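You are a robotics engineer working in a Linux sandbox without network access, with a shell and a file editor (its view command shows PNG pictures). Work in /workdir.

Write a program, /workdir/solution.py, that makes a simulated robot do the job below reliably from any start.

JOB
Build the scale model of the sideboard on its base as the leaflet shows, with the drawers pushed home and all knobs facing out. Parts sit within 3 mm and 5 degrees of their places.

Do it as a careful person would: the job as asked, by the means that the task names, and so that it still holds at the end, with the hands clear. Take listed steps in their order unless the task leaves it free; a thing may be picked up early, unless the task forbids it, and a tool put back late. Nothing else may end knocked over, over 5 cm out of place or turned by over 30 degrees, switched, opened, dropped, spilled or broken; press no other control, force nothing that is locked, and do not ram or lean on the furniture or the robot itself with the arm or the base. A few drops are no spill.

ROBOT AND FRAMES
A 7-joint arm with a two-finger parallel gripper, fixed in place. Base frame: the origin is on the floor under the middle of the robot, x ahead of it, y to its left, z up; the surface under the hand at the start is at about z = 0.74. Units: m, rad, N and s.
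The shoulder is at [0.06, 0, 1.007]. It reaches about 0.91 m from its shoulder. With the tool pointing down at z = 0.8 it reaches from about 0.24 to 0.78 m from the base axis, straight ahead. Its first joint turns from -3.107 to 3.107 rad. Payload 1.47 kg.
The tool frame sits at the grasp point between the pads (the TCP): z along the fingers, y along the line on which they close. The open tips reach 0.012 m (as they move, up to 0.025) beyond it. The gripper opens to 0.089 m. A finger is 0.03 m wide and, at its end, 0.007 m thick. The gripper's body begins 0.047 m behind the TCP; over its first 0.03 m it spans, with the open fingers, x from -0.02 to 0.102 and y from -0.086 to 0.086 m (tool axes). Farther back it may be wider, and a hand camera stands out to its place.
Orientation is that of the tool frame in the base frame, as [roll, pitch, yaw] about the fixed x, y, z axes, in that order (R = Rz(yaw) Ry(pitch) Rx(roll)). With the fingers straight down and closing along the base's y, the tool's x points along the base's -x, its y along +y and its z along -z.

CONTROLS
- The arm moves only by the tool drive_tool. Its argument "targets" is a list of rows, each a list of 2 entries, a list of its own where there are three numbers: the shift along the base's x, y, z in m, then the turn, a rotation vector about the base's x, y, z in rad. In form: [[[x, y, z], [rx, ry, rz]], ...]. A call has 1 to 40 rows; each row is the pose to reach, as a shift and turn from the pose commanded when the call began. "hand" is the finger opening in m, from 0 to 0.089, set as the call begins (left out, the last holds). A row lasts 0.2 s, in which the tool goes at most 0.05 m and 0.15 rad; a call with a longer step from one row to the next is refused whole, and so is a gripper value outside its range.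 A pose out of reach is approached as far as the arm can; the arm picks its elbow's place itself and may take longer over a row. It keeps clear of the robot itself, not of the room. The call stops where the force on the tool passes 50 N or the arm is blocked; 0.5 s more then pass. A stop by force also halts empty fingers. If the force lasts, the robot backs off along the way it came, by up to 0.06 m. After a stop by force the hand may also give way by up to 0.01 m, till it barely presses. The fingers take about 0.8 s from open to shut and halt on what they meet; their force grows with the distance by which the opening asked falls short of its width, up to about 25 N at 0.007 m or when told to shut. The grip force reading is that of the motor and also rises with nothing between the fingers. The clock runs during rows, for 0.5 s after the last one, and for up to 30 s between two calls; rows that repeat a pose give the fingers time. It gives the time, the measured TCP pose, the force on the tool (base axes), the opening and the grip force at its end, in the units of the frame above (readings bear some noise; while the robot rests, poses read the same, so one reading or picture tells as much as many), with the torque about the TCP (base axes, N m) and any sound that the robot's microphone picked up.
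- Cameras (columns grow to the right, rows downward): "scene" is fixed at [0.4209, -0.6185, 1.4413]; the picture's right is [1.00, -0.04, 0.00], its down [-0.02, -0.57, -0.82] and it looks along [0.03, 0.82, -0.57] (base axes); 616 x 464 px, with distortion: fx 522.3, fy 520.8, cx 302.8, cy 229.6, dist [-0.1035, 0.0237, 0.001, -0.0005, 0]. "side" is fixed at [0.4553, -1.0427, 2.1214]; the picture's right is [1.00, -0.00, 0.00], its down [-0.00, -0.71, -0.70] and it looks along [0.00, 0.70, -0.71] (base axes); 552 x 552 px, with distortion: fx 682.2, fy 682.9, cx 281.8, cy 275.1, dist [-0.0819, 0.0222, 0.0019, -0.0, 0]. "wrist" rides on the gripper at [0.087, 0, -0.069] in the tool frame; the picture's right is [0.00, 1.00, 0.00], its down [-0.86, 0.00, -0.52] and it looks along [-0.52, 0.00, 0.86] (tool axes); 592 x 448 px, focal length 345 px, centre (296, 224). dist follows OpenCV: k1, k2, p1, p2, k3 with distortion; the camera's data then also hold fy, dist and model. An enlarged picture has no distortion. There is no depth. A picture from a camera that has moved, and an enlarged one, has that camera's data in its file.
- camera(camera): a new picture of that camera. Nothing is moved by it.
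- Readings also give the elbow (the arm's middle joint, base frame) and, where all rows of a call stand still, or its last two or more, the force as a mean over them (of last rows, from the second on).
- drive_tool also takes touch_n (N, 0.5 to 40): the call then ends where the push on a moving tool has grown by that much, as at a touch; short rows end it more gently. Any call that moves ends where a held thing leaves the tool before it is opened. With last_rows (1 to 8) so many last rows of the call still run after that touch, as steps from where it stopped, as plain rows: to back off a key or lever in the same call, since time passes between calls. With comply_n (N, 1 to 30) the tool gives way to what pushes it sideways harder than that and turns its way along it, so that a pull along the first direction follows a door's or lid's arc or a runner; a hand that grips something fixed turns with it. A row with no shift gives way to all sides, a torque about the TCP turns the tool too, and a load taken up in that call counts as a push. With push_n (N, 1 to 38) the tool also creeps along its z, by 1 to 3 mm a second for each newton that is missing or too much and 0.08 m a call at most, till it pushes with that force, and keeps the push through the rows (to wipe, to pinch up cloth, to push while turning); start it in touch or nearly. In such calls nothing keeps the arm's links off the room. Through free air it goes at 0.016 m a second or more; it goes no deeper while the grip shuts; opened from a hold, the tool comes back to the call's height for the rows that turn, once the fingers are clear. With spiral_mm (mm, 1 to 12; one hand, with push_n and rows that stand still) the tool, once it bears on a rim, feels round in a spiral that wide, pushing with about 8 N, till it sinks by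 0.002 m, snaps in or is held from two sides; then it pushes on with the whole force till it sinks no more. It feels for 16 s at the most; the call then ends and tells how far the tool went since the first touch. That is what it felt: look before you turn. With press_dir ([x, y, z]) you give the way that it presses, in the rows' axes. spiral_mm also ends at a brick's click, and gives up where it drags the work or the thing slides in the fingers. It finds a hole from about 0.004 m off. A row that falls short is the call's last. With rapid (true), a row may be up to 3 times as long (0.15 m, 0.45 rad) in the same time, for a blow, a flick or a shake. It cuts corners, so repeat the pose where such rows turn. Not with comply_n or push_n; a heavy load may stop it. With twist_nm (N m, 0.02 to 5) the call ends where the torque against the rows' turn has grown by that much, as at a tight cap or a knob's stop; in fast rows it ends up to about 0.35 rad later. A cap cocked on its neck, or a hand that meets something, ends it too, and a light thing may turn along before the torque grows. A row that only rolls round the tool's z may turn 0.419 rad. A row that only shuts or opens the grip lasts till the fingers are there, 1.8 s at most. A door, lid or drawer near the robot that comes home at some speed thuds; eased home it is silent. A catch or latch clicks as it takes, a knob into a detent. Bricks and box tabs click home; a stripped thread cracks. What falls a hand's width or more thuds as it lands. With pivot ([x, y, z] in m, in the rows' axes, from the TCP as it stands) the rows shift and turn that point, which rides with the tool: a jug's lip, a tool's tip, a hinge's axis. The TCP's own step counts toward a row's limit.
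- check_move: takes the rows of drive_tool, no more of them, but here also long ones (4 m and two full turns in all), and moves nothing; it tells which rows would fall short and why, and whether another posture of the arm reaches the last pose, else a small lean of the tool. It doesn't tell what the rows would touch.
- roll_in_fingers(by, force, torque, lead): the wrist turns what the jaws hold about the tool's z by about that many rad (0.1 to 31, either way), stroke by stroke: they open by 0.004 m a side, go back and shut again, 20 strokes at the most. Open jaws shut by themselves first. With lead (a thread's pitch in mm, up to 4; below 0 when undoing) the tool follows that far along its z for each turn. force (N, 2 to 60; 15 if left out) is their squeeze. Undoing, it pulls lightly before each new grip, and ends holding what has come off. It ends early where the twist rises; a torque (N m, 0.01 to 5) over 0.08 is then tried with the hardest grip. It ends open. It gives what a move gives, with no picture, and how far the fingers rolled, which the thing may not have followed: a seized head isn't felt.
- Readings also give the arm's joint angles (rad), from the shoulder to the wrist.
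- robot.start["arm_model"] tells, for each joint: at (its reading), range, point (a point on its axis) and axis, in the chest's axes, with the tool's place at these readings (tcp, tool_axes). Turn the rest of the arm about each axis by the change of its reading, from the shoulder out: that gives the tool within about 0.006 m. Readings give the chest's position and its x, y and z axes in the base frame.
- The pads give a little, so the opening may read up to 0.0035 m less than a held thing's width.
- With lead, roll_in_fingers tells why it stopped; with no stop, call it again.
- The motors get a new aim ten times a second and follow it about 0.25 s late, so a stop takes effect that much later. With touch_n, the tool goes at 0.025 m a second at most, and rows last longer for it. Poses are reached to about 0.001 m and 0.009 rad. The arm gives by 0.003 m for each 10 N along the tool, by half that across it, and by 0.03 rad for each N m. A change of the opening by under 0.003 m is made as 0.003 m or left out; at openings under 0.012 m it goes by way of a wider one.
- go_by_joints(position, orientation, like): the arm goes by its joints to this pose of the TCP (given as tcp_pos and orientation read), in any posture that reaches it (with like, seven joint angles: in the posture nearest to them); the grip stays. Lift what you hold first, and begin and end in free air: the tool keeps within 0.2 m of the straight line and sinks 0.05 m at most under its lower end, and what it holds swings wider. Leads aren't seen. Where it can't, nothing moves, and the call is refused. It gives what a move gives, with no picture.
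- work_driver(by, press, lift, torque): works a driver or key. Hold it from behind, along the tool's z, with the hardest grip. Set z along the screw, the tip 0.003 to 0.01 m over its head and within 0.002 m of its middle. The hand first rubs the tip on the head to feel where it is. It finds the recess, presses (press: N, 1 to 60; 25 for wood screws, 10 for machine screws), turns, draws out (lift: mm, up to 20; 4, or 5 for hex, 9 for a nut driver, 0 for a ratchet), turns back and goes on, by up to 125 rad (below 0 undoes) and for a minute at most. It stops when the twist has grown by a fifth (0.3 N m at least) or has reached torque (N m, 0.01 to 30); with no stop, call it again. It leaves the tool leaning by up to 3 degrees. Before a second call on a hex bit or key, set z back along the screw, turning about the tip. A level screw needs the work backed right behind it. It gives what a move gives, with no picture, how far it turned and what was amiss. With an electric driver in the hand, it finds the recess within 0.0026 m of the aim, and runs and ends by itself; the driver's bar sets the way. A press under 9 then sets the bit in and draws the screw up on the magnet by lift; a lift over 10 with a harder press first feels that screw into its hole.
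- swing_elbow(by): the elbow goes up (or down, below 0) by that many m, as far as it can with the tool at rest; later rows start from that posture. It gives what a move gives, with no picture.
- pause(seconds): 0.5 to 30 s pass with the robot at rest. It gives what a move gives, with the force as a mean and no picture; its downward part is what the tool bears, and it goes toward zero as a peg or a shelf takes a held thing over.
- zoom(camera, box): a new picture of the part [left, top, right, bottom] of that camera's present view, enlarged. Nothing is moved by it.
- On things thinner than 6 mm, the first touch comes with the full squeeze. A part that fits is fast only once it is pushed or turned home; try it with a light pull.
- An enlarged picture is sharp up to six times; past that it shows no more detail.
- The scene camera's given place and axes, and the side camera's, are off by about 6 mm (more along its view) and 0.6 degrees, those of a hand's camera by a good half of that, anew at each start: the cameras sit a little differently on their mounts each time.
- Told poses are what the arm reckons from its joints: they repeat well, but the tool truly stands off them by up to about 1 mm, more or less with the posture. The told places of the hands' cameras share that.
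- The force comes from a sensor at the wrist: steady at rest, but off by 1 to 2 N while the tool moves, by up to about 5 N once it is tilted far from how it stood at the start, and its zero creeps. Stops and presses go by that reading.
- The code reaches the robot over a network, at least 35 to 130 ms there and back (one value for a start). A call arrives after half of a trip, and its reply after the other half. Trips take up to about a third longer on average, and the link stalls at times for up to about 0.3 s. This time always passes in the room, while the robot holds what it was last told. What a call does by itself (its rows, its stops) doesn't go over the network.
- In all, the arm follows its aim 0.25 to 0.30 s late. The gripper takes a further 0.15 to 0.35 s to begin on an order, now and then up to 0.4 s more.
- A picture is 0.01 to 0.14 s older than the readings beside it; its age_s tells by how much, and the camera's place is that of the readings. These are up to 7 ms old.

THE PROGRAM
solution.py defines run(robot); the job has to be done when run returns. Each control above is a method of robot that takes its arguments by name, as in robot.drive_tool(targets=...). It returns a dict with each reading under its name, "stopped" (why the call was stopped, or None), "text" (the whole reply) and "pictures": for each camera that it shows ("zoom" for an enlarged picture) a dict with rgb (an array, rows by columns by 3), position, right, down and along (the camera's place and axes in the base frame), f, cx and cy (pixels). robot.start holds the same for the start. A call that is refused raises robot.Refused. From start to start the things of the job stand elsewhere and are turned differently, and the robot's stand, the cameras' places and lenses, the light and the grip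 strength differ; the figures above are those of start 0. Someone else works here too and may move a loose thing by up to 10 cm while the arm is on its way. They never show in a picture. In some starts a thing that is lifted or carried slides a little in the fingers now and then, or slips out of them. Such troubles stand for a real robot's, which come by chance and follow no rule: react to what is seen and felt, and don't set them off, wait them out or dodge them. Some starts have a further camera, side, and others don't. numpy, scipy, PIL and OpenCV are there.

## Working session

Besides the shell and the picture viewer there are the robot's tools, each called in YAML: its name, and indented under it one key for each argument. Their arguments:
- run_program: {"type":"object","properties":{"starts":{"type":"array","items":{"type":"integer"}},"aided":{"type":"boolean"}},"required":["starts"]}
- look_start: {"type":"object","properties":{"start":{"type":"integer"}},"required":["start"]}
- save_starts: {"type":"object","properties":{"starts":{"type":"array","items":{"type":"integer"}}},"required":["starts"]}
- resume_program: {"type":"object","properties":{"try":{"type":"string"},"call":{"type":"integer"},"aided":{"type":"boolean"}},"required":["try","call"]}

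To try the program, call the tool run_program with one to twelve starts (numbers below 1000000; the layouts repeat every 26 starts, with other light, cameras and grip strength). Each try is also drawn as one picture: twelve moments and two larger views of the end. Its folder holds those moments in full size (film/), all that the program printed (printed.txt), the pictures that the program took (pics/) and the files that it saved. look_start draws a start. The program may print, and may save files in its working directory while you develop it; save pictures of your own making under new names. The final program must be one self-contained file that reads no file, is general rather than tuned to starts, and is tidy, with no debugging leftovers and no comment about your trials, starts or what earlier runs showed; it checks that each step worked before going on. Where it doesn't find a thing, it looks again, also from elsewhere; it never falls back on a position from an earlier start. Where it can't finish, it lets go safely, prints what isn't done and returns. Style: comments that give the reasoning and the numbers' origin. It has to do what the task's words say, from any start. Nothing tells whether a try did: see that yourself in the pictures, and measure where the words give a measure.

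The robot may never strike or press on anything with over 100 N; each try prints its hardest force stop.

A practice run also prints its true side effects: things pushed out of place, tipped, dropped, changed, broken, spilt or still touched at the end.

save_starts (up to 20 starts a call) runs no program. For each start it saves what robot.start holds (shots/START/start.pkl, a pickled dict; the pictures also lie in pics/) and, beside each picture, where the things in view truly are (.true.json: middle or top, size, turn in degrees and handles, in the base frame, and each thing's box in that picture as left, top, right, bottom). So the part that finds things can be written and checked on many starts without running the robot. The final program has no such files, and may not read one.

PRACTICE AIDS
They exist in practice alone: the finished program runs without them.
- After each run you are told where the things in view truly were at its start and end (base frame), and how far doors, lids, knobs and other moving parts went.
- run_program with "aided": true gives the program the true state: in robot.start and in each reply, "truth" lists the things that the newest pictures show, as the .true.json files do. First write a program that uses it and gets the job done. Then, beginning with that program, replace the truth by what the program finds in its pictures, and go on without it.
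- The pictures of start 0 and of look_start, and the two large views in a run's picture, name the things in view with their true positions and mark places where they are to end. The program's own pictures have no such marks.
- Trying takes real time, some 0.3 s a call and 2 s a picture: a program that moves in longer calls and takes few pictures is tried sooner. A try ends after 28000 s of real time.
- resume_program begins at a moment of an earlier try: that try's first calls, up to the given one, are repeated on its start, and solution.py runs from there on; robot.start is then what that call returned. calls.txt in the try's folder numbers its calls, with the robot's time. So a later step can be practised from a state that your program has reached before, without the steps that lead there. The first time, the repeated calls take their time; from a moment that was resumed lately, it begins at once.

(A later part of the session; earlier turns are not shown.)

```bash
cd /workdir && sed -n 1,380p src/f_job.py
```

```text
# ---------------------------------------------------------------------------- planning

def way_out(tool):
    """The steepest way up that runs along the pads."""
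    way = Z - tool[2, 1] * tool[:3, 1]
    return way / np.linalg.norm(way)


class Move:
    """A part, the grasp on it, and the pose in which it is to be let go at a place."""

    def __init__(self, part, grasp, place, goal, cost, raising=None):
        self.part, self.grasp, self.place, self.goal, self.cost, self.raising = part, grasp, place, goal, cost, raising
        self.tool, self.opening, self.depth = grasp.tool, grasp.opening, grasp.depth
        if raising:
            self.tool, self.opening = inverse(part.frame) @ raising.start, Raising.OPENING


class Raising:
    """The tool's path as it swings a lying board up about the edge opposite to a grasp's.

    It ends with the open fingers round the edge; shutting them brings the board to the pose in frame.
    Where there is room under the edge, the lower pad lifts it. On the bench there is only the edge's
    end face to bear on: the leading fingertip pushes the board against a stop, slide mm away, lifts it
    by friction till it is nearly upright, and lets it fall back onto the other pad.
    """

    OPENING = 25.0

    def __init__(self, frame, grasp, lean, slide=None):
        up, normal = frame[:3, :3] @ grasp.up, frame[:3, 1] * np.sign(frame[2, 1])
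        axis, slope = np.cross(up, normal), np.degrees(np.arctan2(up[2], normal[2]))
        edge, length, half = apply(frame, grasp.point) - 2 * normal, grasp.lever, self.OPENING / 2
        # The stop is loose. It is pushed along by 3 mm, which covers the error of its place.
        self.flat = slide is not None
        push = -(slide + 3) * np.cross(Z, axis) / np.linalg.norm(axis[:2]) if self.flat else 0 * Z
        foot = edge - length * up + push

        def tool(angle, radius, tilt, across, depth):
            """The pose that has this point of the fingers at this angle and radius from the foot."""
            beside = shifted(frame @ grasp.tool, (grasp.depth - depth) * up - (across + 2) * normal)
            contact = foot + radius * spin(axis, angle - slope)[:3, :3] @ up
            return shifted(turned(beside, edge, axis, 90 - tilt - slope), contact - edge)

        if self.flat:
            # The radius shrinks to keep up the pressure; leaning 45 degrees puts the other tip 7 mm inside it.
            keys = [(slope, length, -3, half + 7, 0), (80, length - 2, 10, half + 7, 0), (80, length - 1, 45, half + 7, 0),
                    (75, length + 2, 45, half, 0)]
        else:
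            last = 90 - lean - np.degrees((half - 2) / (length - grasp.depth / 2))
            keys = [(slope, length, lean, -half, 10), (max(slope, last), length, lean, -half, 10)]
        self.frame = turned(shifted(frame, push), foot, axis, 90 - lean - slope)
        self.end = self.frame @ grasp.tool
        self.start = shifted(tool(*keys[0]), (4 if self.flat else 12) * up * (1, 1, 0) - push)
        self.keys, self.tool = np.array(keys, float), tool

    def path(self, step):
        """From beside the edge to the end, in steps of about so many mm or degrees."""
        path = [self.start] + line(self.start, self.tool(*self.keys[0]), 2 * step)
        for first, second in itertools.pairwise(self.keys):
            count = int(np.abs(second - first).max() / step) + 2
            path += [self.tool(*key) for key in np.linspace(first, second, count)]
        return path + line(path[-1], self.end, step)


class Drag:
    """A part, the tool's pose on it as the fingertips bear on it, and the pose that it is dragged to."""

    opening, depth, raising = 0.0, 5.0, None

    def __init__(self, part, tool, end):
        self.part, self.tool, self.end = part, inverse(part.frame) @ tool, end


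def toppled(part):
    """The part's pose once nothing props it up: on the bench, on the face that is lowest now."""
    # A door that lies on its knob stays as it is.
    if part.solids().span(Z)[0] < TABLE + 1 and part.solids().span(Z)[1] < TABLE + 16 and part.kind is DOOR:
        return part.frame
    ups = np.r_[part.frame[:3, :3].T, -part.frame[:3, :3].T]
    up = ups[np.argmax(ups[:, 2] / np.tile(part.kind.size, 2))]
    turn = pose(turn=Rotation.align_vectors([Z], [up])[0].as_rotvec()) @ pose(turn=turn_of(part.frame))
    return pose(part.frame[:3, 3] * (1, 1, 0)) @ resting(part.kind.body, turn)


@contextlib.contextmanager
def supposing(part, frame):
    """Lets the planner see the part at another pose for a while."""
    kept, part.frame = part.frame, frame
    try:
        yield
    finally:
        part.frame = kept


class Planner:
    """Works out, without moving, how the hand can bring a part to its place."""

    def __init__(self, joints, bench):
        self.joints, self.bench, self.tried = joints, bench, []

    def doubt(self, tool):
        """A cost for coming back to where the hand has been for this part; three visits rule the spot out."""
        visits = sum(np.exp(-(distance(tool, other) / 30) ** 2 - (angle_between(tool, other) / 20) ** 2) for other in self.tried)
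        return visits if visits < 2.2 else np.inf

    def crowding(self, tool, openings, obstacles, way=-Z, stroke=0.0):
        """0 if the hand is free to come to this pose along the way and to leave it upwards; it grows as room gets short."""
        # Leaning by more than about 65 degrees, the wrist would come down to the bench.
        if tool[2, 2] > -0.4 or min(map(self.joints.spare_reach, (tool, shifted(tool, -way * (stroke + 20))))) < 2:
            return np.inf
        body, least = sum((fingers(opening) for opening in openings), HAND_BODY), 5.0
        for shift in (0 * Z, 10 * way_out(tool), 25 * way_out(tool), -way * stroke / 2):
            least = body.at(shifted(tool, shift)).gap(obstacles, least)
            if least < 0.6:
                return np.inf
        return 0.3 * max(0.0, 3 - least) if self.joints.forearm(tool).gap(obstacles, 10.0) > 5 else np.inf

    def effort(self, tool, *surroundings):
        crowding = self.crowding(tool, *surroundings)
        return crowding if crowding == np.inf else crowding + self.joints.strain(tool)

    def effort_at(self, place, tool, grasp, obstacles):
        """The least effort of delivering to the place, and how far short of it the part is let go."""
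        for short in place.shorts:
            effort = self.effort(shifted(tool, -short * place.way), (grasp.width, grasp.release), obstacles,
                                 place.way, place.stroke - short)
            if effort < np.inf:
                break
        return effort, short

    def slide_to_stop(self, part, up, lever):
        """How far a board on the bench slides, with the edge that up points to last, till it meets something.

        Also the cost of that as a stop: the lighter it is, the less pressure it gives, and a fixed one will not do.
        """
        back = np.array([*up[:2], 0]) / np.linalg.norm(up[:2])
        side, middle = np.cross(back, Z), np.r_[part.frame[:2, 3], TABLE + 2.5]
        steps, offsets = np.arange(-3.0, 200.0), np.ptp(part.solids().span(side)) * np.linspace(-0.49, 0.49, 25)
        probes = (middle - (lever / 2 + steps)[:, None, None] * back + offsets[:, None] * side).reshape(-1, 3)
        slide, cost = np.inf, np.inf
        for thing in self.bench.things(part):
            hit = thing.solids().gap(part.solids(), 200.0) < 200 and thing.solids().contain(probes).reshape(len(steps), -1)
            if np.any(hit) and steps[hit.any(1).argmax()] < slide:
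                first = hit.any(1).argmax()
                slide, cost = steps[first], 0 if thing in self.bench.holders else {PLANK: 1, DRAWER: 3}.get(thing.kind, np.inf)
                # The board slides off a stop unless, within 10 mm, a third of its edge bears on it.
                cost += np.inf if hit[first:first + 11].any(0).mean() < 0.3 else 0
        return max(0.0, slide), cost + slide / 60

    def raising(self, part, grasp, obstacles, slide_to_stop):
        """The least effort of raising a board into the grasp, and the way to do it."""
        up, best = part.frame[:3, :3] @ grasp.up, (np.inf, None)
        # The edge may be up to 7 degrees below the board's foot, and the foot 15 degrees off level.
        if not grasp.lever or not -0.12 < up[2] < 0.75 or abs(up[0] * part.frame[1, 1] - up[1] * part.frame[0, 1]) > 0.26:
            return best
        # A finger's tip needs 12 mm under the edge. Leaning less than 45 degrees, it would push the board away.
        ways = [(2.0, lean) for lean in (55, 45) if apply(part.frame, grasp.point)[2] > TABLE + 14]
        if part.solids().span(Z)[1] < TABLE + 18 and part.solids().span(Z)[0] < TABLE + 2:
            slide, cost = slide_to_stop(part, tuple(up), grasp.lever)
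            ways += [(2.0 + cost, 25, slide)] * bool(cost < np.inf)
        for cost, *way in ways:
            way = Raising(part.frame, grasp, *way)
            effort = 0.0 if part.kind.body.solids.at(way.frame).gap(obstacles) > -9 else np.inf
            for tool in itertools.chain((way.start, way.end), way.path(20.0)):
                if cost + effort < best[0]:
                    # A tip that slides on the bench is checked 2 mm above it.
                    effort = max(effort, self.crowding(shifted(tool, 2.0 * way.flat * Z), (Raising.OPENING,), obstacles))
            if cost + effort < best[0]:
                effort += max(map(self.joints.strain, (way.start, way.tool(*way.keys[-1]), way.end))) + self.doubt(way.start)
                best = min(best, (cost + effort, way), key=lambda option: option[0])
        return best

    def direct(self, parts, places, limit=np.inf):
        """The easiest move of one of the parts to one of the places, or None."""
        best = None
        for part in parts if places else ():
            obstacles, slides = self.bench.obstacles(part), functools.cache(self.slide_to_stop)
            for grasp in itertools.takewhile(lambda grasp: grasp.cost < limit, part.kind.grasps):
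                tool = part.frame @ grasp.tool
                taking, raising = self.effort(tool, (grasp.width, grasp.opening), obstacles), None
                if taking == np.inf:
                    taking, raising = self.raising(part, grasp, obstacles, slides)
                else:
                    taking += self.doubt(tool)
                for place, turn in itertools.product(places if taking < limit else (), part.kind.alike):
                    cost = grasp.cost + taking + place.cost
                    if cost < limit:
                        cost += self.effort_at(place, place.frame @ turn @ grasp.closed, grasp, obstacles)[0]
                    if cost < limit:
                        best, limit = Move(part, grasp, place, place.frame @ turn, cost, raising), cost
        return best

    def cost_from(self, part, frame, places, limit):
        """What it would cost to move the part on to one of the places if it lay at this pose."""
        with supposing(part, frame):
            move = self.direct([part], places, limit)
        return move.cost if move else np.inf

    def spots(self, part):
        """Places where a part can be set down, in groups, the handiest first."""
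        kind, groups = part.kind, []
        others = [other.frame for other in self.bench.parts if other is not part]
        for holder in self.bench.holders:
            spots = [holder.frame @ spot @ inverse(resting(holder.kind.kinds[0].shape)) for spot in holder.kind.spots]
            free = [spot for spot in spots if all(np.linalg.norm((spot - other)[:2, 3]) > 12 for other in others)]
            for rests in ([UPRIGHT] * (kind in holder.kind.kinds), holder.kind.sideways.get(kind, [])):
                groups.append([Place(kind, spot @ spin(Z, turn) @ resting(kind.shape, rest), -Z, 18, holder=holder)
                               for spot, turn, rest in itertools.product(free, (0, 180), rests)])
        # A plank only finds room along the bench.
        patch, turns = ((390, 70), [0]) if kind is PLANK else ([0.8 * np.linalg.norm(kind.size) + 15] * 2, range(0, 360, 45))
        bare = list(itertools.islice(self.bench.bare_spots(patch, part), 8))
        groups += [[Place(kind, spot @ spin(Z, turn) @ resting(kind.shape, rest), -Z, 8, (0, 5), bare=True)
                    for spot, turn in itertools.product(bare, turns)] for rest in kind.rests]
        return sorted(filter(None, groups), key=lambda spots: spots[0].frame[2, 2] < 0.9)

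    def stages(self, part, place):
        """Those of the spots from which the part can get on to the place, by way of the handier ones if need be."""
        goals = [place]
        for spots in self.spots(part):
            for spot in spots:
                spot.cost = 1 + self.cost_from(part, spot.frame, goals, 3.0 if spot.frame[2, 2] > 0.9 else 20.0)
            stages = [spot for spot in spots if spot.cost < np.inf]
            goals += stages
            yield stages

    def way_down(self, part, grasp, held, place):
        """The stage at which a part that is held so is best set down, and its pose there; or None."""
        obstacles = self.bench.obstacles(part)
        for stages in self.stages(part, place):
            options = [(stage, stage.frame @ turn) for stage in stages for turn in part.kind.alike]
            costs = [stage.cost + self.effort_at(stage, goal @ inverse(held), grasp, obstacles)[0] for stage, goal in options]
            if min(costs, default=np.inf) < np.inf:
                return options[np.argmin(costs)]
        return None

    def drag_to(self, part, shift):
        """The straight drag by this shift, or None if something is in the way."""
        others, end = solids_of(self.bench.things(part)), shifted(part.frame, shift)
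        room = min(part.solids().gap(others) - 1.0, 4.0)
        free = part.shape.solids.at(shifted(toppled(part), shift)).gap(others) > 0 and self.bench.inside(end[:3, 3]) > 25
        if free and all(part.shape.solids.at(frame).gap(others, 5.0) > room for frame in line(part.frame, end, 10.0)):
            # Where the hand cannot get at its middle, it is pulled by a point 6 mm inside its leading edge.
            to_edge = shift / np.abs(2 * shift @ part.frame[:3, :3] / part.kind.size).max()
            for ahead in (0 * Z, to_edge - 6 * shift / np.linalg.norm(shift)):
                tool = self.press_on(part, part.frame[:3, 3] + ahead, -Z, [pose(share * shift) for share in (0.25, 0.5, 0.75, 1)])
                if tool is not None:
                    return Drag(part, tool, end)
        return None

    def drag(self, parts, places):
        """The best drag of one of the parts to where it can go straight to one of the places, or None."""
        ways, best, limit = [(self.bench.base.frame @ spin(Z, angle))[:3, 0] for angle in range(-90, 270, 45)], None, 20.0
        for length, part, way in itertools.product((30, 45, 65, 90, 120, 160), parts, ways):
            cost = length / 25
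            drag = cost < limit and self.drag_to(part, length * way)
            if drag:
                # It must also do if the part lags 10 mm behind the fingers.
                cost += self.cost_from(part, shifted(toppled(part), (length - 10) * way), places, limit - cost)
                best, limit = (drag, cost) if cost < limit else (best, limit)
        return best

    def press_on(self, part, point, way, changes):
        """The easiest pose in which the shut fingertips, coming along the way towards the point, meet
        the part, and from which the hand is free to make the changes of pose; or None."""
        obstacles, best, limit = self.bench.obstacles(part).grown(1.5), None, np.inf
        for lean, turn, axis in itertools.product((0, -15, 15, -30, 30, -45, 45), (0, 90, 180, 270, 45, 135, 225, 315), (X, Y)):
            cost = abs(lean) / 20 + (axis is Y) + turn % 90 / 45
            if cost >= limit:
                continue
            tool = spin(Z, heading(part.frame[:3, 0]) + turn) @ spin(X, 180) @ spin(axis, lean)
            corners = fingers(0.0).at(tool).corners().reshape(-1, 3)
            tip = corners[corners[:, 2] < corners[:, 2].min() + 0.5].mean(0)
            tool = touching(shifted(tool, point - tip), way, part.solids())
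            cost += self.doubt(tool)
            for change in [np.eye(4), *changes]:
                if cost < limit:
                    cost += self.effort(change @ tool, (0.0,), obstacles)
            if cost < limit:
                best, limit = tool, cost
        return best

    def next_step(self, parts, place):
        """A move to the place, or else a move or a drag that leads towards one; None if there is none.

        The hand turns a part by a quarter turn at most, so one that has fallen over may take several moves.
        """
        goals, step = [place], self.direct(parts, [place])
        for stages in self.stages(parts[0], place) if step is None else ():
            goals += stages
            step = self.direct(parts, stages)
            if step:
                break
        return step or self.drag(parts, goals)


# ---------------------------------------------------------------------------- the job

class Builder:
    """Picks parts up and puts them in their places."""

    def __init__(self, arm, bench):
        self.arm, self.bench, self.planner = arm, bench, Planner(arm.joints, bench)
        # The part in the hand, the grasp on it, its pose in the tool frame and where it came from.
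        self.part = self.grasp = self.held = self.origin = None

    def loaded(self):
        """Whether something keeps the fingers from closing as far as they were told to."""
        return self.part is not None and self.arm.opening > self.grasp.squeeze + 1.5

    def holding(self):
        """Whether the fingers have the part where they were meant to have it."""
        return self.loaded() and abs(self.arm.opening - self.grasp.width) < 2.0

    # ------------------------------------------------------------------------ seeing

    def look_round(self, part, place, frame):
        """Views of the part, at about this pose, and its place; also the hand's error against the place.

        The arm's own idea of its pose is off by up to 1 mm, differently in each posture, and the
        fixed cameras' by as much. So each view is first shifted to agree with the things round
        the place. The fixed cameras matter: the hand's camera sees a pinched board edge on.
        """
        points = (part.shape.solids.at(frame) + part.shape.solids.at(place.frame)).corners()
        guides = [place.holder] if place.holder else [self.bench.base] + [
            wall for wall in self.bench.parts if wall.seated and wall.kind in (END, DIVIDER)]
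        guide = Shape.joined([(thing.shape, inverse(place.frame) @ thing.frame) for thing in guides])
        blockers = self.bench.obstacles(part, *guides) + part.shape.solids.at(frame)
        views, errors = [self.arm.look(points)] + self.bench.watch(points), []
        for view in views:
            fit = refine([view], guide, place.frame, leeway(1, 1, 0.3, 0.03, 0.03, 0.15), blockers)
            if place.holder and fit.score < 0.8:
                # A holder is loose, and gives way by some mm when a board is raised against it.
                moved = locate([view], guide, place.frame, leeway(10, 10, 0, 0, 0, 4), leeway(2, 2, 0.3, 0.03, 0.03, 1), blockers)
                fit = moved if moved.score > fit.score + 0.1 else fit
            errors.append(place.frame @ inverse(fit.frame) if fit.score > 0.6 else np.eye(4))
            view.told = errors[-1] @ view.told
        views[0].robot = views[0].robot.at(errors[0])
        return views, errors[0]

    def other_way(self, views, part, fit):
        """The turn by which a part that has fallen is another way round than in the fit, and the better fit; or Nones.

        What tells its ways round apart may have been hidden while it lay. Chance gives a wrong way up to 10 more evidence.
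        """
        best, lead = (None, None), max(fit.evidence, 20) + 12
        for turn in part.kind.mistakes() if part.strayed else ():
            other = refine(views, part.shape, fit.frame @ turn, leeway(3, 3, 3, 2, 2, 2), self.bench.obstacles(part),
                           reaches=(5, 2, 1, 0.6))
            if other.evidence > lead and angle_between(part.kind.nearest(turn, UPRIGHT), UPRIGHT) > 1:
                best, lead = (turn, other), other.evidence
        return best

    def look_in_hand(self, place):
        """Measures how the part sits between the pads; gives the shift of the place, as the arm reckons."""
        part = self.part
        if not self.holding():
            raise Trouble(f"the {part.kind.name} has slipped in the fingers")
        views, error = self.look_round(part, place, self.arm.at @ self.held)
        tool, others = error @ self.arm.at, self.bench.obstacles(part)
        pivot = tool @ pose((tip_reach(self.grasp.width) - self.grasp.depth / 2) * Z)
        spread = leeway(1.0, 0.7, 1.0, 0.7, 1.0, 0.7)
        fit = refine(views, part.shape, tool @ self.held, spread, others, pivot)
        # Flat between the pads, it can only slide along them and turn about their normal; pinched at a slant, it may skew.
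        flat = inverse(self.grasp.flat)
        searches = [(self.held, leeway(10, 0, 10, 0, 15, 0), 1.0), (self.held, leeway(6, 0, 6, 12, 8, 8), 2.0),
                    (flat, leeway(10, 0, 10, 0, 15, 0), 1.0), (flat, leeway(26, 0, 26, 0, 60, 0), 2.0)]
        for held, spans, step in searches:
            if spans is searches[0][1] or fit.score < 0.7:
                slid = locate(views, part.shape, tool @ held, spans, step * spread, others, pivot, step)
                # A wide search finds a few edges by chance, at a pose in which the others are hidden.
                fit = slid if slid.score > fit.score + 0.03 * step ** 2 and (step == 1.0 or slid.evidence > 12) else fit
        turn, other = self.other_way(views, part, fit)
        if other:
            self.held, self.origin.frame = inverse(tool) @ other.frame, self.origin.frame @ turn
            raise Trouble(f"the {part.kind.name} is another way round than it seemed")
        if fit.score < 0.55:
            raise Trouble(f"the {part.kind.name} does not sit in the hand as it should")
        self.held = inverse(tool) @ fit.frame
        return inverse(error)
```

```bash
cd /workdir && sed -n 380,740p src/f_job.py
```

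```text
        return inverse(error)

    def come_over(self, step):
        """Goes over the step's part and measures it from there; gives whether it lies as was planned for."""
        arm, part, before = self.arm, step.part, step.part.frame
        tool = before @ step.tool
        hover = arm.joints.within_reach(shifted(tool, (step.depth + 35) * way_out(tool)))
        stations = [hover]
        if part.kind is PLANK and abs(before[2, 0]) < 0.5:
            # Its ends are out of sight from the middle.
            stations.insert(0, arm.joints.within_reach(shifted(hover, 150 * hover[:3, 0] * (1, 1, 0) + 70 * Z)))
        views = []
        for station in stations:
            arm.travel(station, self.bench.obstacles(), opening=step.opening)
            views.append(arm.look(part.solids().corners()))
        # One view tells height and tilt less well than they are known, so at first these are held.
        fit = Fit(before)
        for span, turn, slack, grid in ((6, 4, 1, 1.0), (6, 4, 3, 1.0), (20, 15, 2, 2.0)):
            if fit.score < 0.8:
                found = locate(views, part.shape, before, leeway(span, span, 0, 0, 0, turn),
                               leeway(2, 2, 0.4 * slack, 0.5 * slack, 0.5 * slack, 1.5), self.bench.obstacles(part), step=grid)
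                fit = found if found.score > fit.score + 0.05 else fit
        if fit.score < 0.7:
            raise Trouble(f"the {part.kind.name} is not where it was")
        part.frame = fit.frame
        return distance(part.frame, before) < 4 and angle_between(part.frame, before) < 3

    def look_at_seat(self, part, place):
        """Measures a part that has been let go at its place; if the hand hides it, also from the front."""
        arm, views, along = self.arm, [], np.abs(place.way @ place.frame[:3, :3])
        arm.go(arm.joints.within_reach(shifted(arm.aim, 30 * Z)), hand=max(arm.opening, 50.0) / 1000)
        for rolls in (None, (135, -135), (-135, 135)):
            if rolls:
                self.bench.move_to_view(place.frame[:3, 3], 260, rolls=(*rolls, 90, -90, 0), slants=(31, 15))
            views += self.look_round(part, place, place.frame)[0]
            fit = locate(views, part.shape, place.frame, leeway(*(2 + 11 * along), 0, 1.2, 0), leeway(*(1 + along), 1, 1, 1),
                         self.bench.obstacles(part), place.frame)
            print(f"  seated: {apply(inverse(place.frame), fit.frame[:3, 3]).round(1)} {angle_between(fit.frame, place.frame):.1f} {fit.score:.2f}/{fit.shown:.0f} proud {place.proud(fit.frame, part.shape.points).max():.1f}")  # DEV
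            if fit.score > 0.7 and fit.shown > 45 and not part.strayed:
                break
        other = self.other_way(views, part, fit)[1]
        if other:
            part.frame = other.frame
            raise Trouble(f"the {part.kind.name} is the wrong way round")
        if fit.score < 0.6 or not place.holds(fit.frame):
            raise Trouble(f"the {part.kind.name} is not in its place")
        part.frame = fit.frame

    # ------------------------------------------------------------------------ handling

    def raise_board(self, part, raising):
        """Swings a lying board up between the open fingers."""
        arm, start = self.arm, raising.start
        stopped = arm.go(shifted(start, 12 * Z))
        # The tip has to pass within 1 mm of the bench, so it feels for that first.
        beyond = 2.5 * raising.flat
        height = arm.feel(shifted(start, -beyond * Z), 3.0) - beyond
        if stopped or height > 2.0:
            raise Trouble(f"the fingers met something on their way to the {part.kind.name}")
        if arm.follow([shifted(tool, (height + 0.4) * raising.flat * Z) for tool in raising.path(3.0)] + [raising.end]):
            raise Trouble(f"the {part.kind.name} cannot be raised")
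        part.frame = raising.frame

    def pick(self, part, grasp, place):
        """Takes the part and lifts it free; from inside the place, it is drawn out the way it went in."""
        arm = self.arm
        tool = part.frame @ grasp.tool
        there = distance(arm.aim, tool) < 1
        stopped = not there and arm.go(shifted(tool, (grasp.depth + 5) * way_out(tool)))
        floor = fingers(grasp.width + 5).at(shifted(tool, -2.5 * Z)).gap(self.bench.obstacles()) < 0
        if floor and grasp.depth < 6 and not stopped:
            # The tips ride over a thin edge's chamfer unless they are pressed down beside it; 2.5 mm gives 8 N.
            arm.grip(grasp.width + 5)
            arm.feel(shifted(tool, -4 * Z), 3.0)
            arm.go(shifted(arm.aim, -2.5 * Z))
        elif stopped or not there and arm.feel(tool) > 1.0:
            raise Trouble(f"the fingers met something on their way to the {part.kind.name}")
        arm.grip(grasp.squeeze)
        self.part, self.grasp, self.held, start = part, grasp, inverse(grasp.closed), arm.aim
        if not self.holding():
            self.release(part.frame)
            raise Trouble(f"the fingers did not close on the {part.kind.name}")
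        if place.contains(part.frame):
            stuck = arm.feel(shifted(tool, -(place.stroke + 5) * place.way), 8.0)
        else:
            holder = self.bench.holder_of(part)
            self.origin = Place(part.kind, part.frame, -Z, 18, holder=holder, bare=not holder)
            stuck = arm.go(shifted(tool, 20 * Z), 10.0)
        arm.aim = arm.at
        if stuck or not self.holding():
            # It may have slid till the pads met a thinner spot; then it is lowered before they open.
            if self.loaded() and not stuck:
                arm.feel(start)
            self.release(arm.at @ self.held if stuck else part.frame)
            raise Trouble(f"the {part.kind.name} did not come along")

    def drag(self, part, tool, end):
        """Slides the part over the bench under the fingertips, whose rubber grips better than the bench."""
        arm = self.arm
        arm.go(shifted(tool, 6 * Z))
        arm.feel(shifted(tool, -3 * Z), 4.0)
        held = inverse(part.frame) @ arm.aim
        arm.rub([shifted(frame, (part.frame - frame)[2, 3] * Z) @ held for frame in line(part.frame, end, 5.0)], 6.0)
        part.frame = end
        part.frame = toppled(part)
        arm.go(shifted(arm.aim, 25 * Z))

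    def slide_in(self, way, length, slack, force, tries):
        """Feels along the way by a length, giving way to chamfers; gives whether less than the slack is left."""
        arm, unloaded = self.arm, self.arm.force
        goal = shifted(arm.aim, length * way)
        for _ in range(tries):
            left = arm.feel(goal, force)
            print(f"  left {left - slack:.1f} short {((arm.force - unloaded) @ self.bench.base.frame[:3, :3]).round(1)}")  # DEV
            if left < slack:
                return True
            # Pressed 2 mm further, about 5 N, a chamfer pushes towards the opening.
            stop = arm.aim
            arm.follow([shifted(stop, min(left, 2.0) * way)] * 2)
            push = arm.force - unloaded
            aside = push - (push @ way) * way
            print(f"  left {left - slack:.1f} push {(push @ self.bench.base.frame[:3, :3]).round(1)}")  # DEV
            if np.linalg.norm(aside) < 0.4 and -push @ way > 1.5:
                break
            nudge = 0.5 * aside / max(np.linalg.norm(aside), 0.7)
            goal = shifted(goal, nudge)
            arm.go(shifted(stop, nudge - way) if -push @ way > 1.0 else shifted(arm.aim, nudge))
        return False

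    def insert(self, place, short):
        """From 3 mm before the place's stroke, goes in till the part is short of home by so much; gives whether it got there."""
        arm, length, unloaded = self.arm, 3 + place.stroke - short, self.arm.force
        if place.stroke > 40:
            # A part that lands on a corner turns in the fingers at about 3 N and drags the loose wall's top
            # aside; after 6 mm of that the shelf falls. So the first 3.5 mm are a gentle move of their own.
            if not self.slide_in(place.way, 6.5, 0.3, 2.5, 3) or (unloaded - arm.force) @ place.way > 1.3:
                return False
            length -= 6.5
        # The walls would tip if a drawer were pushed far beyond home.
        beyond = 0.0 if short else 2.0 if place.lift.any() else 3.5
        return self.slide_in(place.way, length + beyond, place.slack + beyond, 5.0, 4)

    def put(self, place, goal):
        """Brings the held part along the place's way, by touch, and lets it go."""
        arm, part, obstacles = self.arm, self.part, self.bench.obstacles(self.part)

        def before(shift, gap):
            return shifted(shift @ goal @ inverse(self.held), place.lift - (place.stroke + gap) * place.way)

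        def let_go_at():
            effort, short = self.planner.effort_at(place, goal @ inverse(self.held), self.grasp, obstacles)
            if effort == np.inf:
                raise Trouble(f"the {part.kind.name} has slid too far in the fingers")
            return short

        let_go_at()
        arm.travel(before(np.eye(4), 25), obstacles, part.shape.solids.at(self.held))
        start, short = before(self.look_in_hand(place), 4), let_go_at()
        # The clearances are 0.4 mm a side, so tries 0.7 mm apart cannot pass over the opening.
        across = [0.7 * axis for axis in goal[:3, :3].T if abs(axis @ place.way) < 0.5]
        leading = goal[:3, :3].T @ place.way * part.kind.size / 2
        for offset in np.dot([(0, 0), *sorted(itertools.product(range(-3, 4), repeat=2), key=np.linalg.norm)[:25]], across):
            for _ in range(3):
                if arm.go(start, rest=4):
                    raise Trouble(f"the {part.kind.name} touched something")
                start, short = before(self.look_in_hand(place), 4), let_go_at()
                if distance(start, arm.at) < 2.0 and angle_between(start, arm.at) < 0.4:
                    break
            # Any turn brings a new error with it. So what is left of one stays, and the leading face is aimed.
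            miss = apply(start @ self.held, leading) - apply(arm.at @ self.held, leading)
            start = shifted(arm.aim, (arm.at - arm.aim)[:3, 3] + miss) if angle_between(start, arm.at) < 0.7 else start
            arm.go(shifted(start, place.way + offset))
            if self.insert(place, short):
                self.release(goal if place.cost else shifted(goal, -short * place.way))
                return
        raise Trouble(f"the {part.kind.name} does not go in")

    def release(self, frame):
        arm = self.arm
        arm.grip(np.clip(arm.opening + 5, self.grasp.release, WIDEST))
        self.part.frame, self.part = frame, None
        arm.go(shifted(arm.aim, (self.grasp.depth + 6) * way_out(arm.aim)), 15.0)

    def carry_out(self, step, place):
        """Does a step on the way to the place."""
        part = step.part
        tool, planner = part.frame @ step.tool, self.planner
        # The way of raising is worked out anew, for the pose that has just been measured.
        raising = step.raising and planner.raising(part, step.grasp, self.bench.obstacles(part), planner.slide_to_stop)[1]
        planner.tried.append(tool)
        if isinstance(step, Drag):
            self.drag(part, tool, step.end)
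            return
        if step.raising:
            if not raising:
                return
            self.raise_board(part, raising)
        self.pick(part, step.grasp, place)
        self.put(step.place, step.goal)

    def push_home(self, part, place):
        """Pushes the part where it stands proudest, with shut fingertips; gives whether it felt home."""
        arm, kind = self.arm, part.kind
        # A drawer is pushed by its knob, and the others on top: in the middle, or at an end that is up.
        points = [(0, -46, -3)] if kind is DRAWER else [kind.size * (x, 0, 0.5) for x in (0, -0.35, 0.35)]
        proud = place.proud(part.frame, points)
        point = points[proud.argmax() if np.ptp(proud) > 2 else 0]
        back = -(proud.max() + 6) * place.way
        with supposing(part, place.frame):
            home = self.planner.press_on(part, apply(place.frame, point), place.way, [pose(back / 2), pose(back)])
        if home is None:
            raise Trouble(f"the fingers cannot get at the {kind.name}")
        arm.travel(shifted(home, back), self.bench.obstacles(), opening=0.0)
        unloaded = arm.force
        left = arm.feel(shifted(home, 2 * place.way), 4.0) - 2
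        touched = left > -2 or (unloaded - arm.force) @ place.way > 1.5
        print(f"  pushed {left:.1f} {touched}")  # DEV
        if left > 1.5 and kind is PLANK:
            # It rests on the tenons. Turns 1 mm apart cannot pass over their 1.2 mm chamfers.
            arm.rub([shifted(arm.aim, spin(Z, 360 * radius)[:3, 0] * radius) for radius in np.linspace(0.5, 3.5, 36)], 5.0)
            left = (home - arm.at)[:3, 3] @ place.way
            print(f"  rubbed {left:.1f}")  # DEV
        arm.go(shifted(home, back), 15.0)
        return touched and left < 1.5

    def seat(self, part, place):
        """Sees that a part at its place is home, and pushes it if it is not."""
        def proud():
            return place.proud(part.frame, part.shape.points).max()

        for _ in range(3):
            felt_home = proud() > 1.0 and self.push_home(part, place)
            self.look_at_seat(part, place)
            # The pictures tell the depth to about 1.5 mm; a touch is surer.
            if proud() < (4.0 if felt_home else 2.2):
                part.frame, part.seated = place.frame, True
                return
        raise Trouble(f"the {part.kind.name} does not go home")

    def set_down(self, place=None):
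        """Gets the held part out of the hand; gives whether it now stands at a known spot.

        Given the place that it is bound for, a spot is chosen from which it can get there.
        """
        arm, part = self.arm, self.part
        stuck = place and place.contains(arm.at @ self.held) and arm.feel(shifted(arm.aim, -place.way * place.stroke), 8.0) > 5
        if not stuck:
            # From another spot the next try is not the same as the one that failed.
            stage = place and self.holding() and self.planner.way_down(part, self.grasp, self.held, place)
            for spot, goal in filter(None, (stage, (self.origin, self.origin.frame))):
                with contextlib.suppress(Trouble):
                    if self.holding():
                        self.put(spot, goal)
                        return True
            # It goes in nowhere, so it is lowered onto whatever is at the spot that it came from.
            # If it is not held as it was, it may hang lower by as much as the grasp was deep.
            hanging = pose(self.grasp.depth * Z * (not self.holding())) @ self.held
            with contextlib.suppress(Trouble):
                if self.loaded():
                    arm.travel(shifted(self.origin.frame @ self.grasp.tool, 50 * Z), self.bench.obstacles(part),
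                               part.shape.solids.at(self.held) + part.shape.solids.at(hanging))
            if self.loaded():
                arm.feel(shifted(arm.aim, (TABLE - 3 - part.shape.solids.at(arm.aim @ self.held).span(Z)[0]) * Z))
        if self.loaded():
            self.release(arm.at @ self.held)
        return False

    def recover(self, part, place):
        """Frees the hand and finds out where the part is now."""
        arm = self.arm
        if self.loaded() and self.set_down(place):
            return
        spot = (arm.at @ self.held if self.part else part.frame)[:3, 3]
        self.part = None
        arm.go(arm.joints.within_reach(shifted(arm.aim, 40 * way_out(arm.aim))), 15.0)
        self.bench.find_again(part, spot)
        if not self.bench.review():
            raise Trouble("a part that was seated has gone")

    def choose(self, place):
        """The next step towards filling the place. Parts that have strayed come first: they may lean on their fellows."""
        parts = self.bench.at_hand(place.kind)
        for group in [[part] for part in parts if part.strayed] + [[part for part in parts if not part.strayed]]:
            step = group and self.planner.next_step(group, place)
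            if step:
                return step
        return None

    def fill(self, place):
        """Brings a part home to the place, and begins anew from wherever a mishap leaves it."""
        part = max(self.bench.at_hand(place.kind), key=lambda part: place.holds(part.frame))
        tried_seating, troubles = False, []
        stuck = f"no {place.kind.name} can be taken so that it goes in its place"
        for _ in range(20):
            try:
                inside = place.holds(part.frame)
                tried_seating = inside and not tried_seating
                if tried_seating:
                    self.seat(part, place)
                    self.planner.tried.clear()
                    return
                step = self.planner.next_step([part], place) if inside else self.choose(place)
                if not step:
                    raise Trouble(stuck)
                part = step.part
                if self.come_over(step):
                    self.carry_out(step, place)
            except Trouble as trouble:
                print(f"Trying again: {trouble}.")
                troubles.append(str(trouble))
                self.recover(part, place)
                if troubles.count(stuck) > 1 or troubles.count(troubles[-1]) > 4:
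                    raise
        raise Trouble(f"the {place.kind.name} could not be brought home")

    def unfilled(self, steps):
        """The places of these steps that have no part yet."""
        places = [place.at(self.bench.base.frame) for step in steps for place in step]
        return [place for place in places if not any(part.seated and place.holds(part.frame) for part in self.bench.parts)]

    def build(self):
        """Does the steps in their order, and reviews the model after each."""
        for count in range(1, len(STEPS) + 1):
            # The order within a step is free, and taking the other parts may free one that has fallen among them.
            for _ in range(3):
                for place in self.unfilled(STEPS[:count]):
                    try:
                        self.fill(place)
                    except Trouble as trouble:
                        print(f"Leaving this place for now: {trouble}.")
                self.bench.review()
                if not self.unfilled(STEPS[:count]):
                    break
            else:
                raise Trouble(f"step {count + 1} of the leaflet cannot be finished")


def run(robot):
    arm = Arm(robot)
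    bench = Bench(arm)
    builder = Builder(arm, bench)
    try:
        arm.unfold()
        bench.survey()
        builder.build()
    except (Trouble, robot.Refused) as trouble:
        missing = [place.kind.name for place in builder.unfilled(STEPS)] if bench.base else ["all parts"]
        print(f"Stopped: {trouble}. Not in place: {', '.join(missing)}.")
        with contextlib.suppress(Trouble, robot.Refused):
            if builder.loaded():
                builder.set_down()
    else:
        print("The sideboard is built.")
    with contextlib.suppress(Trouble, robot.Refused):
        arm.rise(TABLE + 300)
```

```bash
cd /workdir && cat src/c_arm.py
```

```text
# ---------------------------------------------------------------------------- the arm

OUT_OF_REACH = "out of reach"


class Kinematics:
    """The arm's joints, from the model that the robot gives at the start."""

    def __init__(self, start):
        model, chest = start["arm_model"], np.eye(4)
        chest[:3, :3] = np.transpose(start["chest axes"])
        chest[:3, 3] = 1000 * np.array(start["chest position"])
        self.zero, self.limits = np.array(model["at"]), np.array(model["range"])
        self.points = apply(chest, 1000 * np.array(model["point"]))
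        self.axes = np.array(model["axis"]) @ chest[:3, :3].T
        self.axes /= np.linalg.norm(self.axes, axis=1, keepdims=True)
        self.tool = chest @ pose(1000 * np.array(model["tcp"]),
                                 Rotation.from_matrix(np.transpose(model["tool_axes"])).as_rotvec())
        self.shoulder = self.points[1]
        # The sixth joint can be as far from the shoulder as the straight arm is long. It lies
        # behind the TCP and off the tool's axis, on the side that the last joint turns it to.
        self.length = np.linalg.norm(self.points[3] - self.shoulder) + np.linalg.norm(self.points[5] - self.points[3])
        wrist = apply(inverse(self.tool), self.points[5])
        self.behind, self.aside = -wrist[2], np.hypot(*wrist[:2])

    def spare_reach(self, tool):
        """How much further the arm could stretch with the tool at this pose."""
        shoulder = apply(inverse(tool), self.shoulder)
        return self.length - np.hypot(np.hypot(*shoulder[:2]) - self.aside, shoulder[2] + self.behind)

    def forearm(self, tool):
        """A bar from the wrist halfway to the shoulder. The elbow may swing to the side, but is never much lower."""
        wrist = apply(tool, -self.behind * Z)
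        back = self.shoulder - wrist
        return Solids(np.linalg.qr(np.c_[back, Z, X])[0], wrist + back / 4, (np.linalg.norm(back) / 4 + 40, 65, 100))

    def within_reach(self, tool):
        """The pose, drawn in towards the robot as far as is needed to reach it."""
        inward = (self.shoulder - tool[:3, 3]) * (1, 1, 0)
        for share in np.arange(0, 0.6, 0.004):
            if self.spare_reach(shifted(tool, share * inward)) > 3:
                break
        return shifted(tool, share * inward)

    def forward(self, angles):
        turns = Rotation.from_rotvec(self.axes * (angles - self.zero)[:, None]).as_matrix()
        frame, link, points, axes = np.eye(4), np.eye(4), [], []
        for point, axis, turn in zip(self.points, self.axes, turns):
            points.append(apply(frame, point))
            axes.append(frame[:3, :3] @ axis)
            link[:3, :3], link[:3, 3] = turn, point - turn @ point
            frame = frame @ link
        return frame @ self.tool, np.array(points), np.array(axes)

    def polar(self, tool):
        """Bearing and radius about the first joint, height, then the tool's roll and lean.

        A roll of 0 has the camera on the far side. The last joint follows the roll, and cannot
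        pass through 180 degrees, where the camera faces the robot.
        """
        out = tool[:3, 3] - self.shoulder
        relative = spin(Z, -heading(out)) @ tool @ spin(X, 180)
        lean = np.cross(Z, relative[:3, 2])
        lean *= np.arccos(np.clip(relative[2, 2], -1, 1)) / (np.linalg.norm(lean) + 1e-12)
        roll = heading((pose(turn=-lean) @ relative)[:3, 0])
        return np.array([heading(out), np.hypot(*out[:2]), tool[2, 3], roll, *np.degrees(lean[:2])])

    def from_polar(self, polar):
        bearing, radius, height, roll, *lean = polar
        return (pose((*self.shoulder[:2], height)) @ spin(Z, bearing) @ pose((radius, 0, 0), np.radians([*lean, 0]))
                @ spin(Z, roll) @ spin(X, 180))

    def posture(self, tool):
        """Joint angles for the pose with the elbow straight up, or None."""
        if self.spare_reach(tool) < 2:
            return None
        bearing, _, _, roll, *_ = self.polar(tool)
        angles, free = np.array([np.radians(bearing), 0.2, 0, 1.5, 0, 1.3, -np.radians(roll)]), [0, 1, 3, 4, 5, 6]
        for _ in range(40):
            reached, points, axes = self.forward(angles)
            # A radian is weighed as 300 mm, about the length of the hand.
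            error = np.r_[tool[:3, 3] - reached[:3, 3], 300 * turn_of(tool @ inverse(reached))]
            if np.linalg.norm(error) < 0.3:
                inside = (angles > self.limits[:, 0] + 0.05) & (angles < self.limits[:, 1] - 0.05)
                return angles if inside.all() else None
            slope = np.r_[np.cross(axes, reached[:3, 3] - points).T, 300 * axes.T][:, free]
            step = slope.T @ np.linalg.solve(slope @ slope.T + 25 * np.eye(6), error)
            angles[free] += step * min(1.0, 0.5 / np.abs(step).max())
        return None

    def strain(self, tool):
        """0 for an easy pose; it grows near the limits of reach and roll and with a straight wrist."""
        angles = self.posture(tool)
        # The arm turns its wrist over rather than bend it backwards, and may then run into a joint's end.
        if angles is None or abs(angles[6]) > 2.85 or angles[5] < 0.1:
            return np.inf
        return (max(0.0, 1 - self.spare_reach(tool) / 15) + 2 * max(0.0, abs(angles[6]) - 2.3)
                + 8 * max(0.0, 0.35 - angles[5]) + max(0.0, abs(angles[4]) - 1.2))


class Arm:
    """Moves the hand and takes its pictures.

    Poses are kept in the frame that the camera's told pose implies: that reading has no noise,
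    while the TCP's reading has a small steady offset from it and some noise.
    """

    def __init__(self, robot):
        self.robot, self.joints, self.camera = robot, Kinematics(robot.start), Camera(robot, "wrist")
        # The reading has 0.15 mm of noise; its offset may be 0.7 mm and the mount's 3 mm.
        self.bias, self.normal, self.right = np.zeros(3), np.diag(np.repeat([0.15 / 0.7, 0.15 / 3], 3) ** 2), np.zeros(6)
        self.read(robot.start)
        self.aim = self.at
        self.anchor(robot.start["pictures"]["wrist"])

    def read(self, reply):
        self.reading = pose(1000 * np.array(reply["tcp_pos"]), Rotation.from_euler("xyz", reply["orientation"]).as_rotvec())
        self.at = shifted(self.reading, self.bias)
        self.opening = 1000 * reply["gripper_width"]
        self.angles = np.array(reply["joint angles"])
        self.force = np.array(reply["contact_force"])

    def anchor(self, picture):
        """Takes the pose from a picture, and corrects the aim, which the next rows start from.

        The reading's offset stays put in the room and the mount's turns with the tool, so least
        squares over all pictures tell them apart. Each move ends about 0.3 mm and 0.15 degrees
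        off its aim, anew each time, so only a third of a difference of that size is taken over.
        """
        tool = told_camera(picture) @ inverse(MOUNT)
        rows = np.c_[np.eye(3), tool[:3, :3]]
        self.normal += rows.T @ rows
        self.right += rows.T @ (tool - self.reading)[:3, 3]
        self.bias, mount = np.linalg.solve(self.normal, self.right).reshape(2, 3)
        self.at = tool @ pose(-mount)
        share = 0.35 if distance(self.at, self.aim) < 1.3 and angle_between(self.at, self.aim) < 0.6 else 1.0
        self.aim = blend(self.aim, self.at, share)

    def look(self, points=()):
        """A view of the hand camera, enlarged to the points."""
        picture = self.camera.picture(self.at @ MOUNT, points, 12.0)
        self.anchor(picture)
        return View(picture, self.camera.lens, fingers(self.opening).grown(0.7).at(self.at))

    def solids(self):
        """The hand, and the links as bars 130 mm thick: what the arm hides from the fixed cameras."""
        points = self.joints.forward(self.angles)[1]
        whole = hand(self.opening).at(self.at)
        for start, end in itertools.pairwise([points[1] - 300 * Z, points[1], points[3], points[5]]):
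            axes = np.linalg.qr(np.c_[end - start, X, Y])[0]
            whole += Solids(axes, (start + end) / 2, (np.linalg.norm(end - start) / 2 + 50, 65, 65))
        return whole

    def follow(self, path, **options):
        """Drives through the poses; gives the reason if the robot stops on the way."""
        path = list(path)
        while path:
            rows = []
            # A call has 40 rows at most, and a rotation vector is only clear below half a turn.
            while path and len(rows) < 40 and angle_between(path[0], self.aim) < 170:
                last = path.pop(0)
                rows.append([((last[:3, 3] - self.aim[:3, 3]) / 1000).tolist(), turn_of(last @ inverse(self.aim)).tolist()])
            reply = self.robot.drive_tool(targets=rows, **options)
            self.read(reply)
            if reply["stopped"] or OUT_OF_REACH in reply["text"]:
                self.aim = self.at
                if "left the tool" in (reply["stopped"] or ""):
                    raise Trouble("the part slipped out of the fingers")
                return reply["stopped"] or OUT_OF_REACH
            self.aim = last
        return None

    def go(self, goal, step=45.0, rest=1, **options):
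        """A straight move; the last row is repeated to let the arm, which follows late, come to rest."""
        return self.follow(line(self.aim, goal, step) + [goal] * rest, **options)

    def feel(self, goal, force=5.0):
        """A straight move that ends at a touch; gives how far short of the goal it ended.

        A stop takes effect 0.25 s late, so the first and last 9 mm, where touches are due, go at
        7.5 mm/s. 5 N is well above the sensor's error of 2 N and too little to shift a held part.
        """
        way = goal[:3, 3] - self.aim[:3, 3]
        way /= np.linalg.norm(way) + 1e-9
        rows = line(self.aim, goal, 1.5)
        rows = rows[:6] + rows[6:-6][2::3] + rows[6:][-6:]
        if not self.follow(rows + [goal], touch_n=force):
            return 0.0
        left = max(0.0, (goal - self.at)[:3, 3] @ way)
        self.aim = shifted(goal, -left * way)
        return left

    def rub(self, path, force, **options):
        """Follows the path while pressing down; the first rows give the force time to build up."""
        self.follow([self.aim] * 3 + path, push_n=force, press_dir=[0, 0, -1], **options)
        self.aim = self.at

    def grip(self, opening):
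        self.follow([self.aim], hand=opening / 1000)

    def rise(self, height):
        """Goes straight up, as far as the arm's reach allows."""
        path = [self.aim]
        for rise in np.arange(40, height + 40 - self.aim[2, 3], 40):
            path += line(path[-1], self.joints.within_reach(shifted(self.aim, rise * Z)), 48.0)
        self.follow(path)

    def unfold(self):
        """Goes by the joints, high over the bench, into the posture with the elbow up and the camera on the far side."""
        bearing = self.joints.polar(self.aim)[0]
        self.rise(TABLE + 420)
        for limit, radius in itertools.product((70, 35, 0), (520, 440)):
            goal = self.joints.from_polar([np.clip(bearing, -limit, limit), radius, TABLE + 460, 0, 0, 0])
            try:
                self.read(self.robot.go_by_joints(
                    position=(goal[:3, 3] / 1000).tolist(), like=self.joints.posture(goal).tolist(),
                    orientation=Rotation.from_matrix(goal[:3, :3]).as_euler("xyz").tolist()))
            except self.robot.Refused:
                continue
            self.aim = self.at
            return

    def routes(self, goal):
        """Ways to the goal: up, round the first joint and down; the low and direct ones first."""
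        first, last = self.joints.polar(self.aim), self.joints.polar(goal)
        for rise, radius in sorted(itertools.product(range(0, 330, 20), (2000, 520, 400)),
                                   key=lambda way: way[0] + 60 * (way[1] < 2000) + 30 * (way[1] < 500)):
            corners = [first]
            for end, inward in ((first, False), (first, True), (last, True), (last, False)):
                corner = end.copy()
                corner[2] = max(first[2], last[2]) + rise
                corner[1] = min(end[1], radius) if inward else end[1]
                corners.append(corner)
            corners.append(last)
            path = [self.aim]
            for start, end in zip(corners, corners[1:]):
                change = np.abs(end - start)
                length = np.linalg.norm([np.radians(change[0]) * max(start[1], end[1]), change[1], change[2]])
                turn = abs((end - start)[0] + (end - start)[3]) + np.hypot(*change[4:])
                count = int(np.ceil(max(length / 42, turn / 7.5) - 0.01))
                for k in range(1, count + 1):
                    between = self.joints.within_reach(self.joints.from_polar(start + (end - start) * k / count))
                    path += line(path[-1], between, 48.0)
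                # A repeated row keeps the arm, which follows late, from cutting the corner.
                path += path[-1:] * (count > 0)
            yield path + line(path[-1], goal, 48.0)

    def free_route(self, goal, body, obstacles):
        def room(tool):
            return (body.at(tool) + self.joints.forearm(tool)).gap(obstacles, 25.0)

        def clear(tool, margin):
            return room(tool) > min([margin] + [gap - 1.5 + 0.5 * np.linalg.norm((tool - end)[:2, 3]) for end, gap in ends])

        ends = [(end, room(end)) for end in (self.aim, goal)]
        # 20 mm covers tracking and the obstacles' uncertainty; less has to do right over the ends and in tight spots.
        for margin in (20.0, 6.0, 0.0):
            for path in self.routes(goal):
                if all(clear(tool, margin) for start, end in itertools.pairwise(path) for tool in line(start, end, 22.0)):
                    return path[1:]
        raise Trouble("there is no free way for the hand")

    def travel(self, goal, obstacles, load=None, opening=None):
        """Goes to the goal through free air, with the load (in the tool frame) clear of everything."""
        body, options = hand(self.opening) + (load or Solids()), {}
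        if opening is not None:
            body, options = body + fingers(opening), {"hand": opening / 1000}
        # The elbow wanders, as the third joint shows, until the first joint is at its end.
        for wound_up in (load is None and abs(self.angles[2]) > 0.7, True):
            if wound_up:
                self.unfold()
            stopped = self.follow(self.free_route(goal, body, obstacles), **options)
            if stopped != OUT_OF_REACH:
                break
        if stopped:
            raise Trouble(f"the arm stopped on its way: {stopped}")

    def view_poses(self, point, away, obstacles, rolls=(0, 45, -45, 90, -90, 135, -135), slants=(0, 15, 31, -15, -30)):
        """Poses from which the camera sees the point; the easy ones, and those listed early, first."""
        options = []
        for (rank, slant), (order, roll) in itertools.product(enumerate(slants), enumerate(rolls)):
            upright = spin(Z, heading(point - self.joints.shoulder) + roll) @ spin(X, 180)
            tool = upright @ spin(Y, np.degrees(np.arcsin(-MOUNT[0, 2])) - slant)
            tool = shifted(tool, point - apply(tool @ MOUNT, (0, 0, away)))
            if (hand(WIDEST).at(tool) + self.joints.forearm(tool)).gap(obstacles) > 20:
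                options.append((0.3 * rank + 0.05 * order + self.joints.strain(tool), tool))
        tools = [tool for cost, tool in sorted(options, key=lambda option: option[0]) if cost < np.inf]
        if not tools:
            raise Trouble("the camera cannot get over the spot")
        return tools
```

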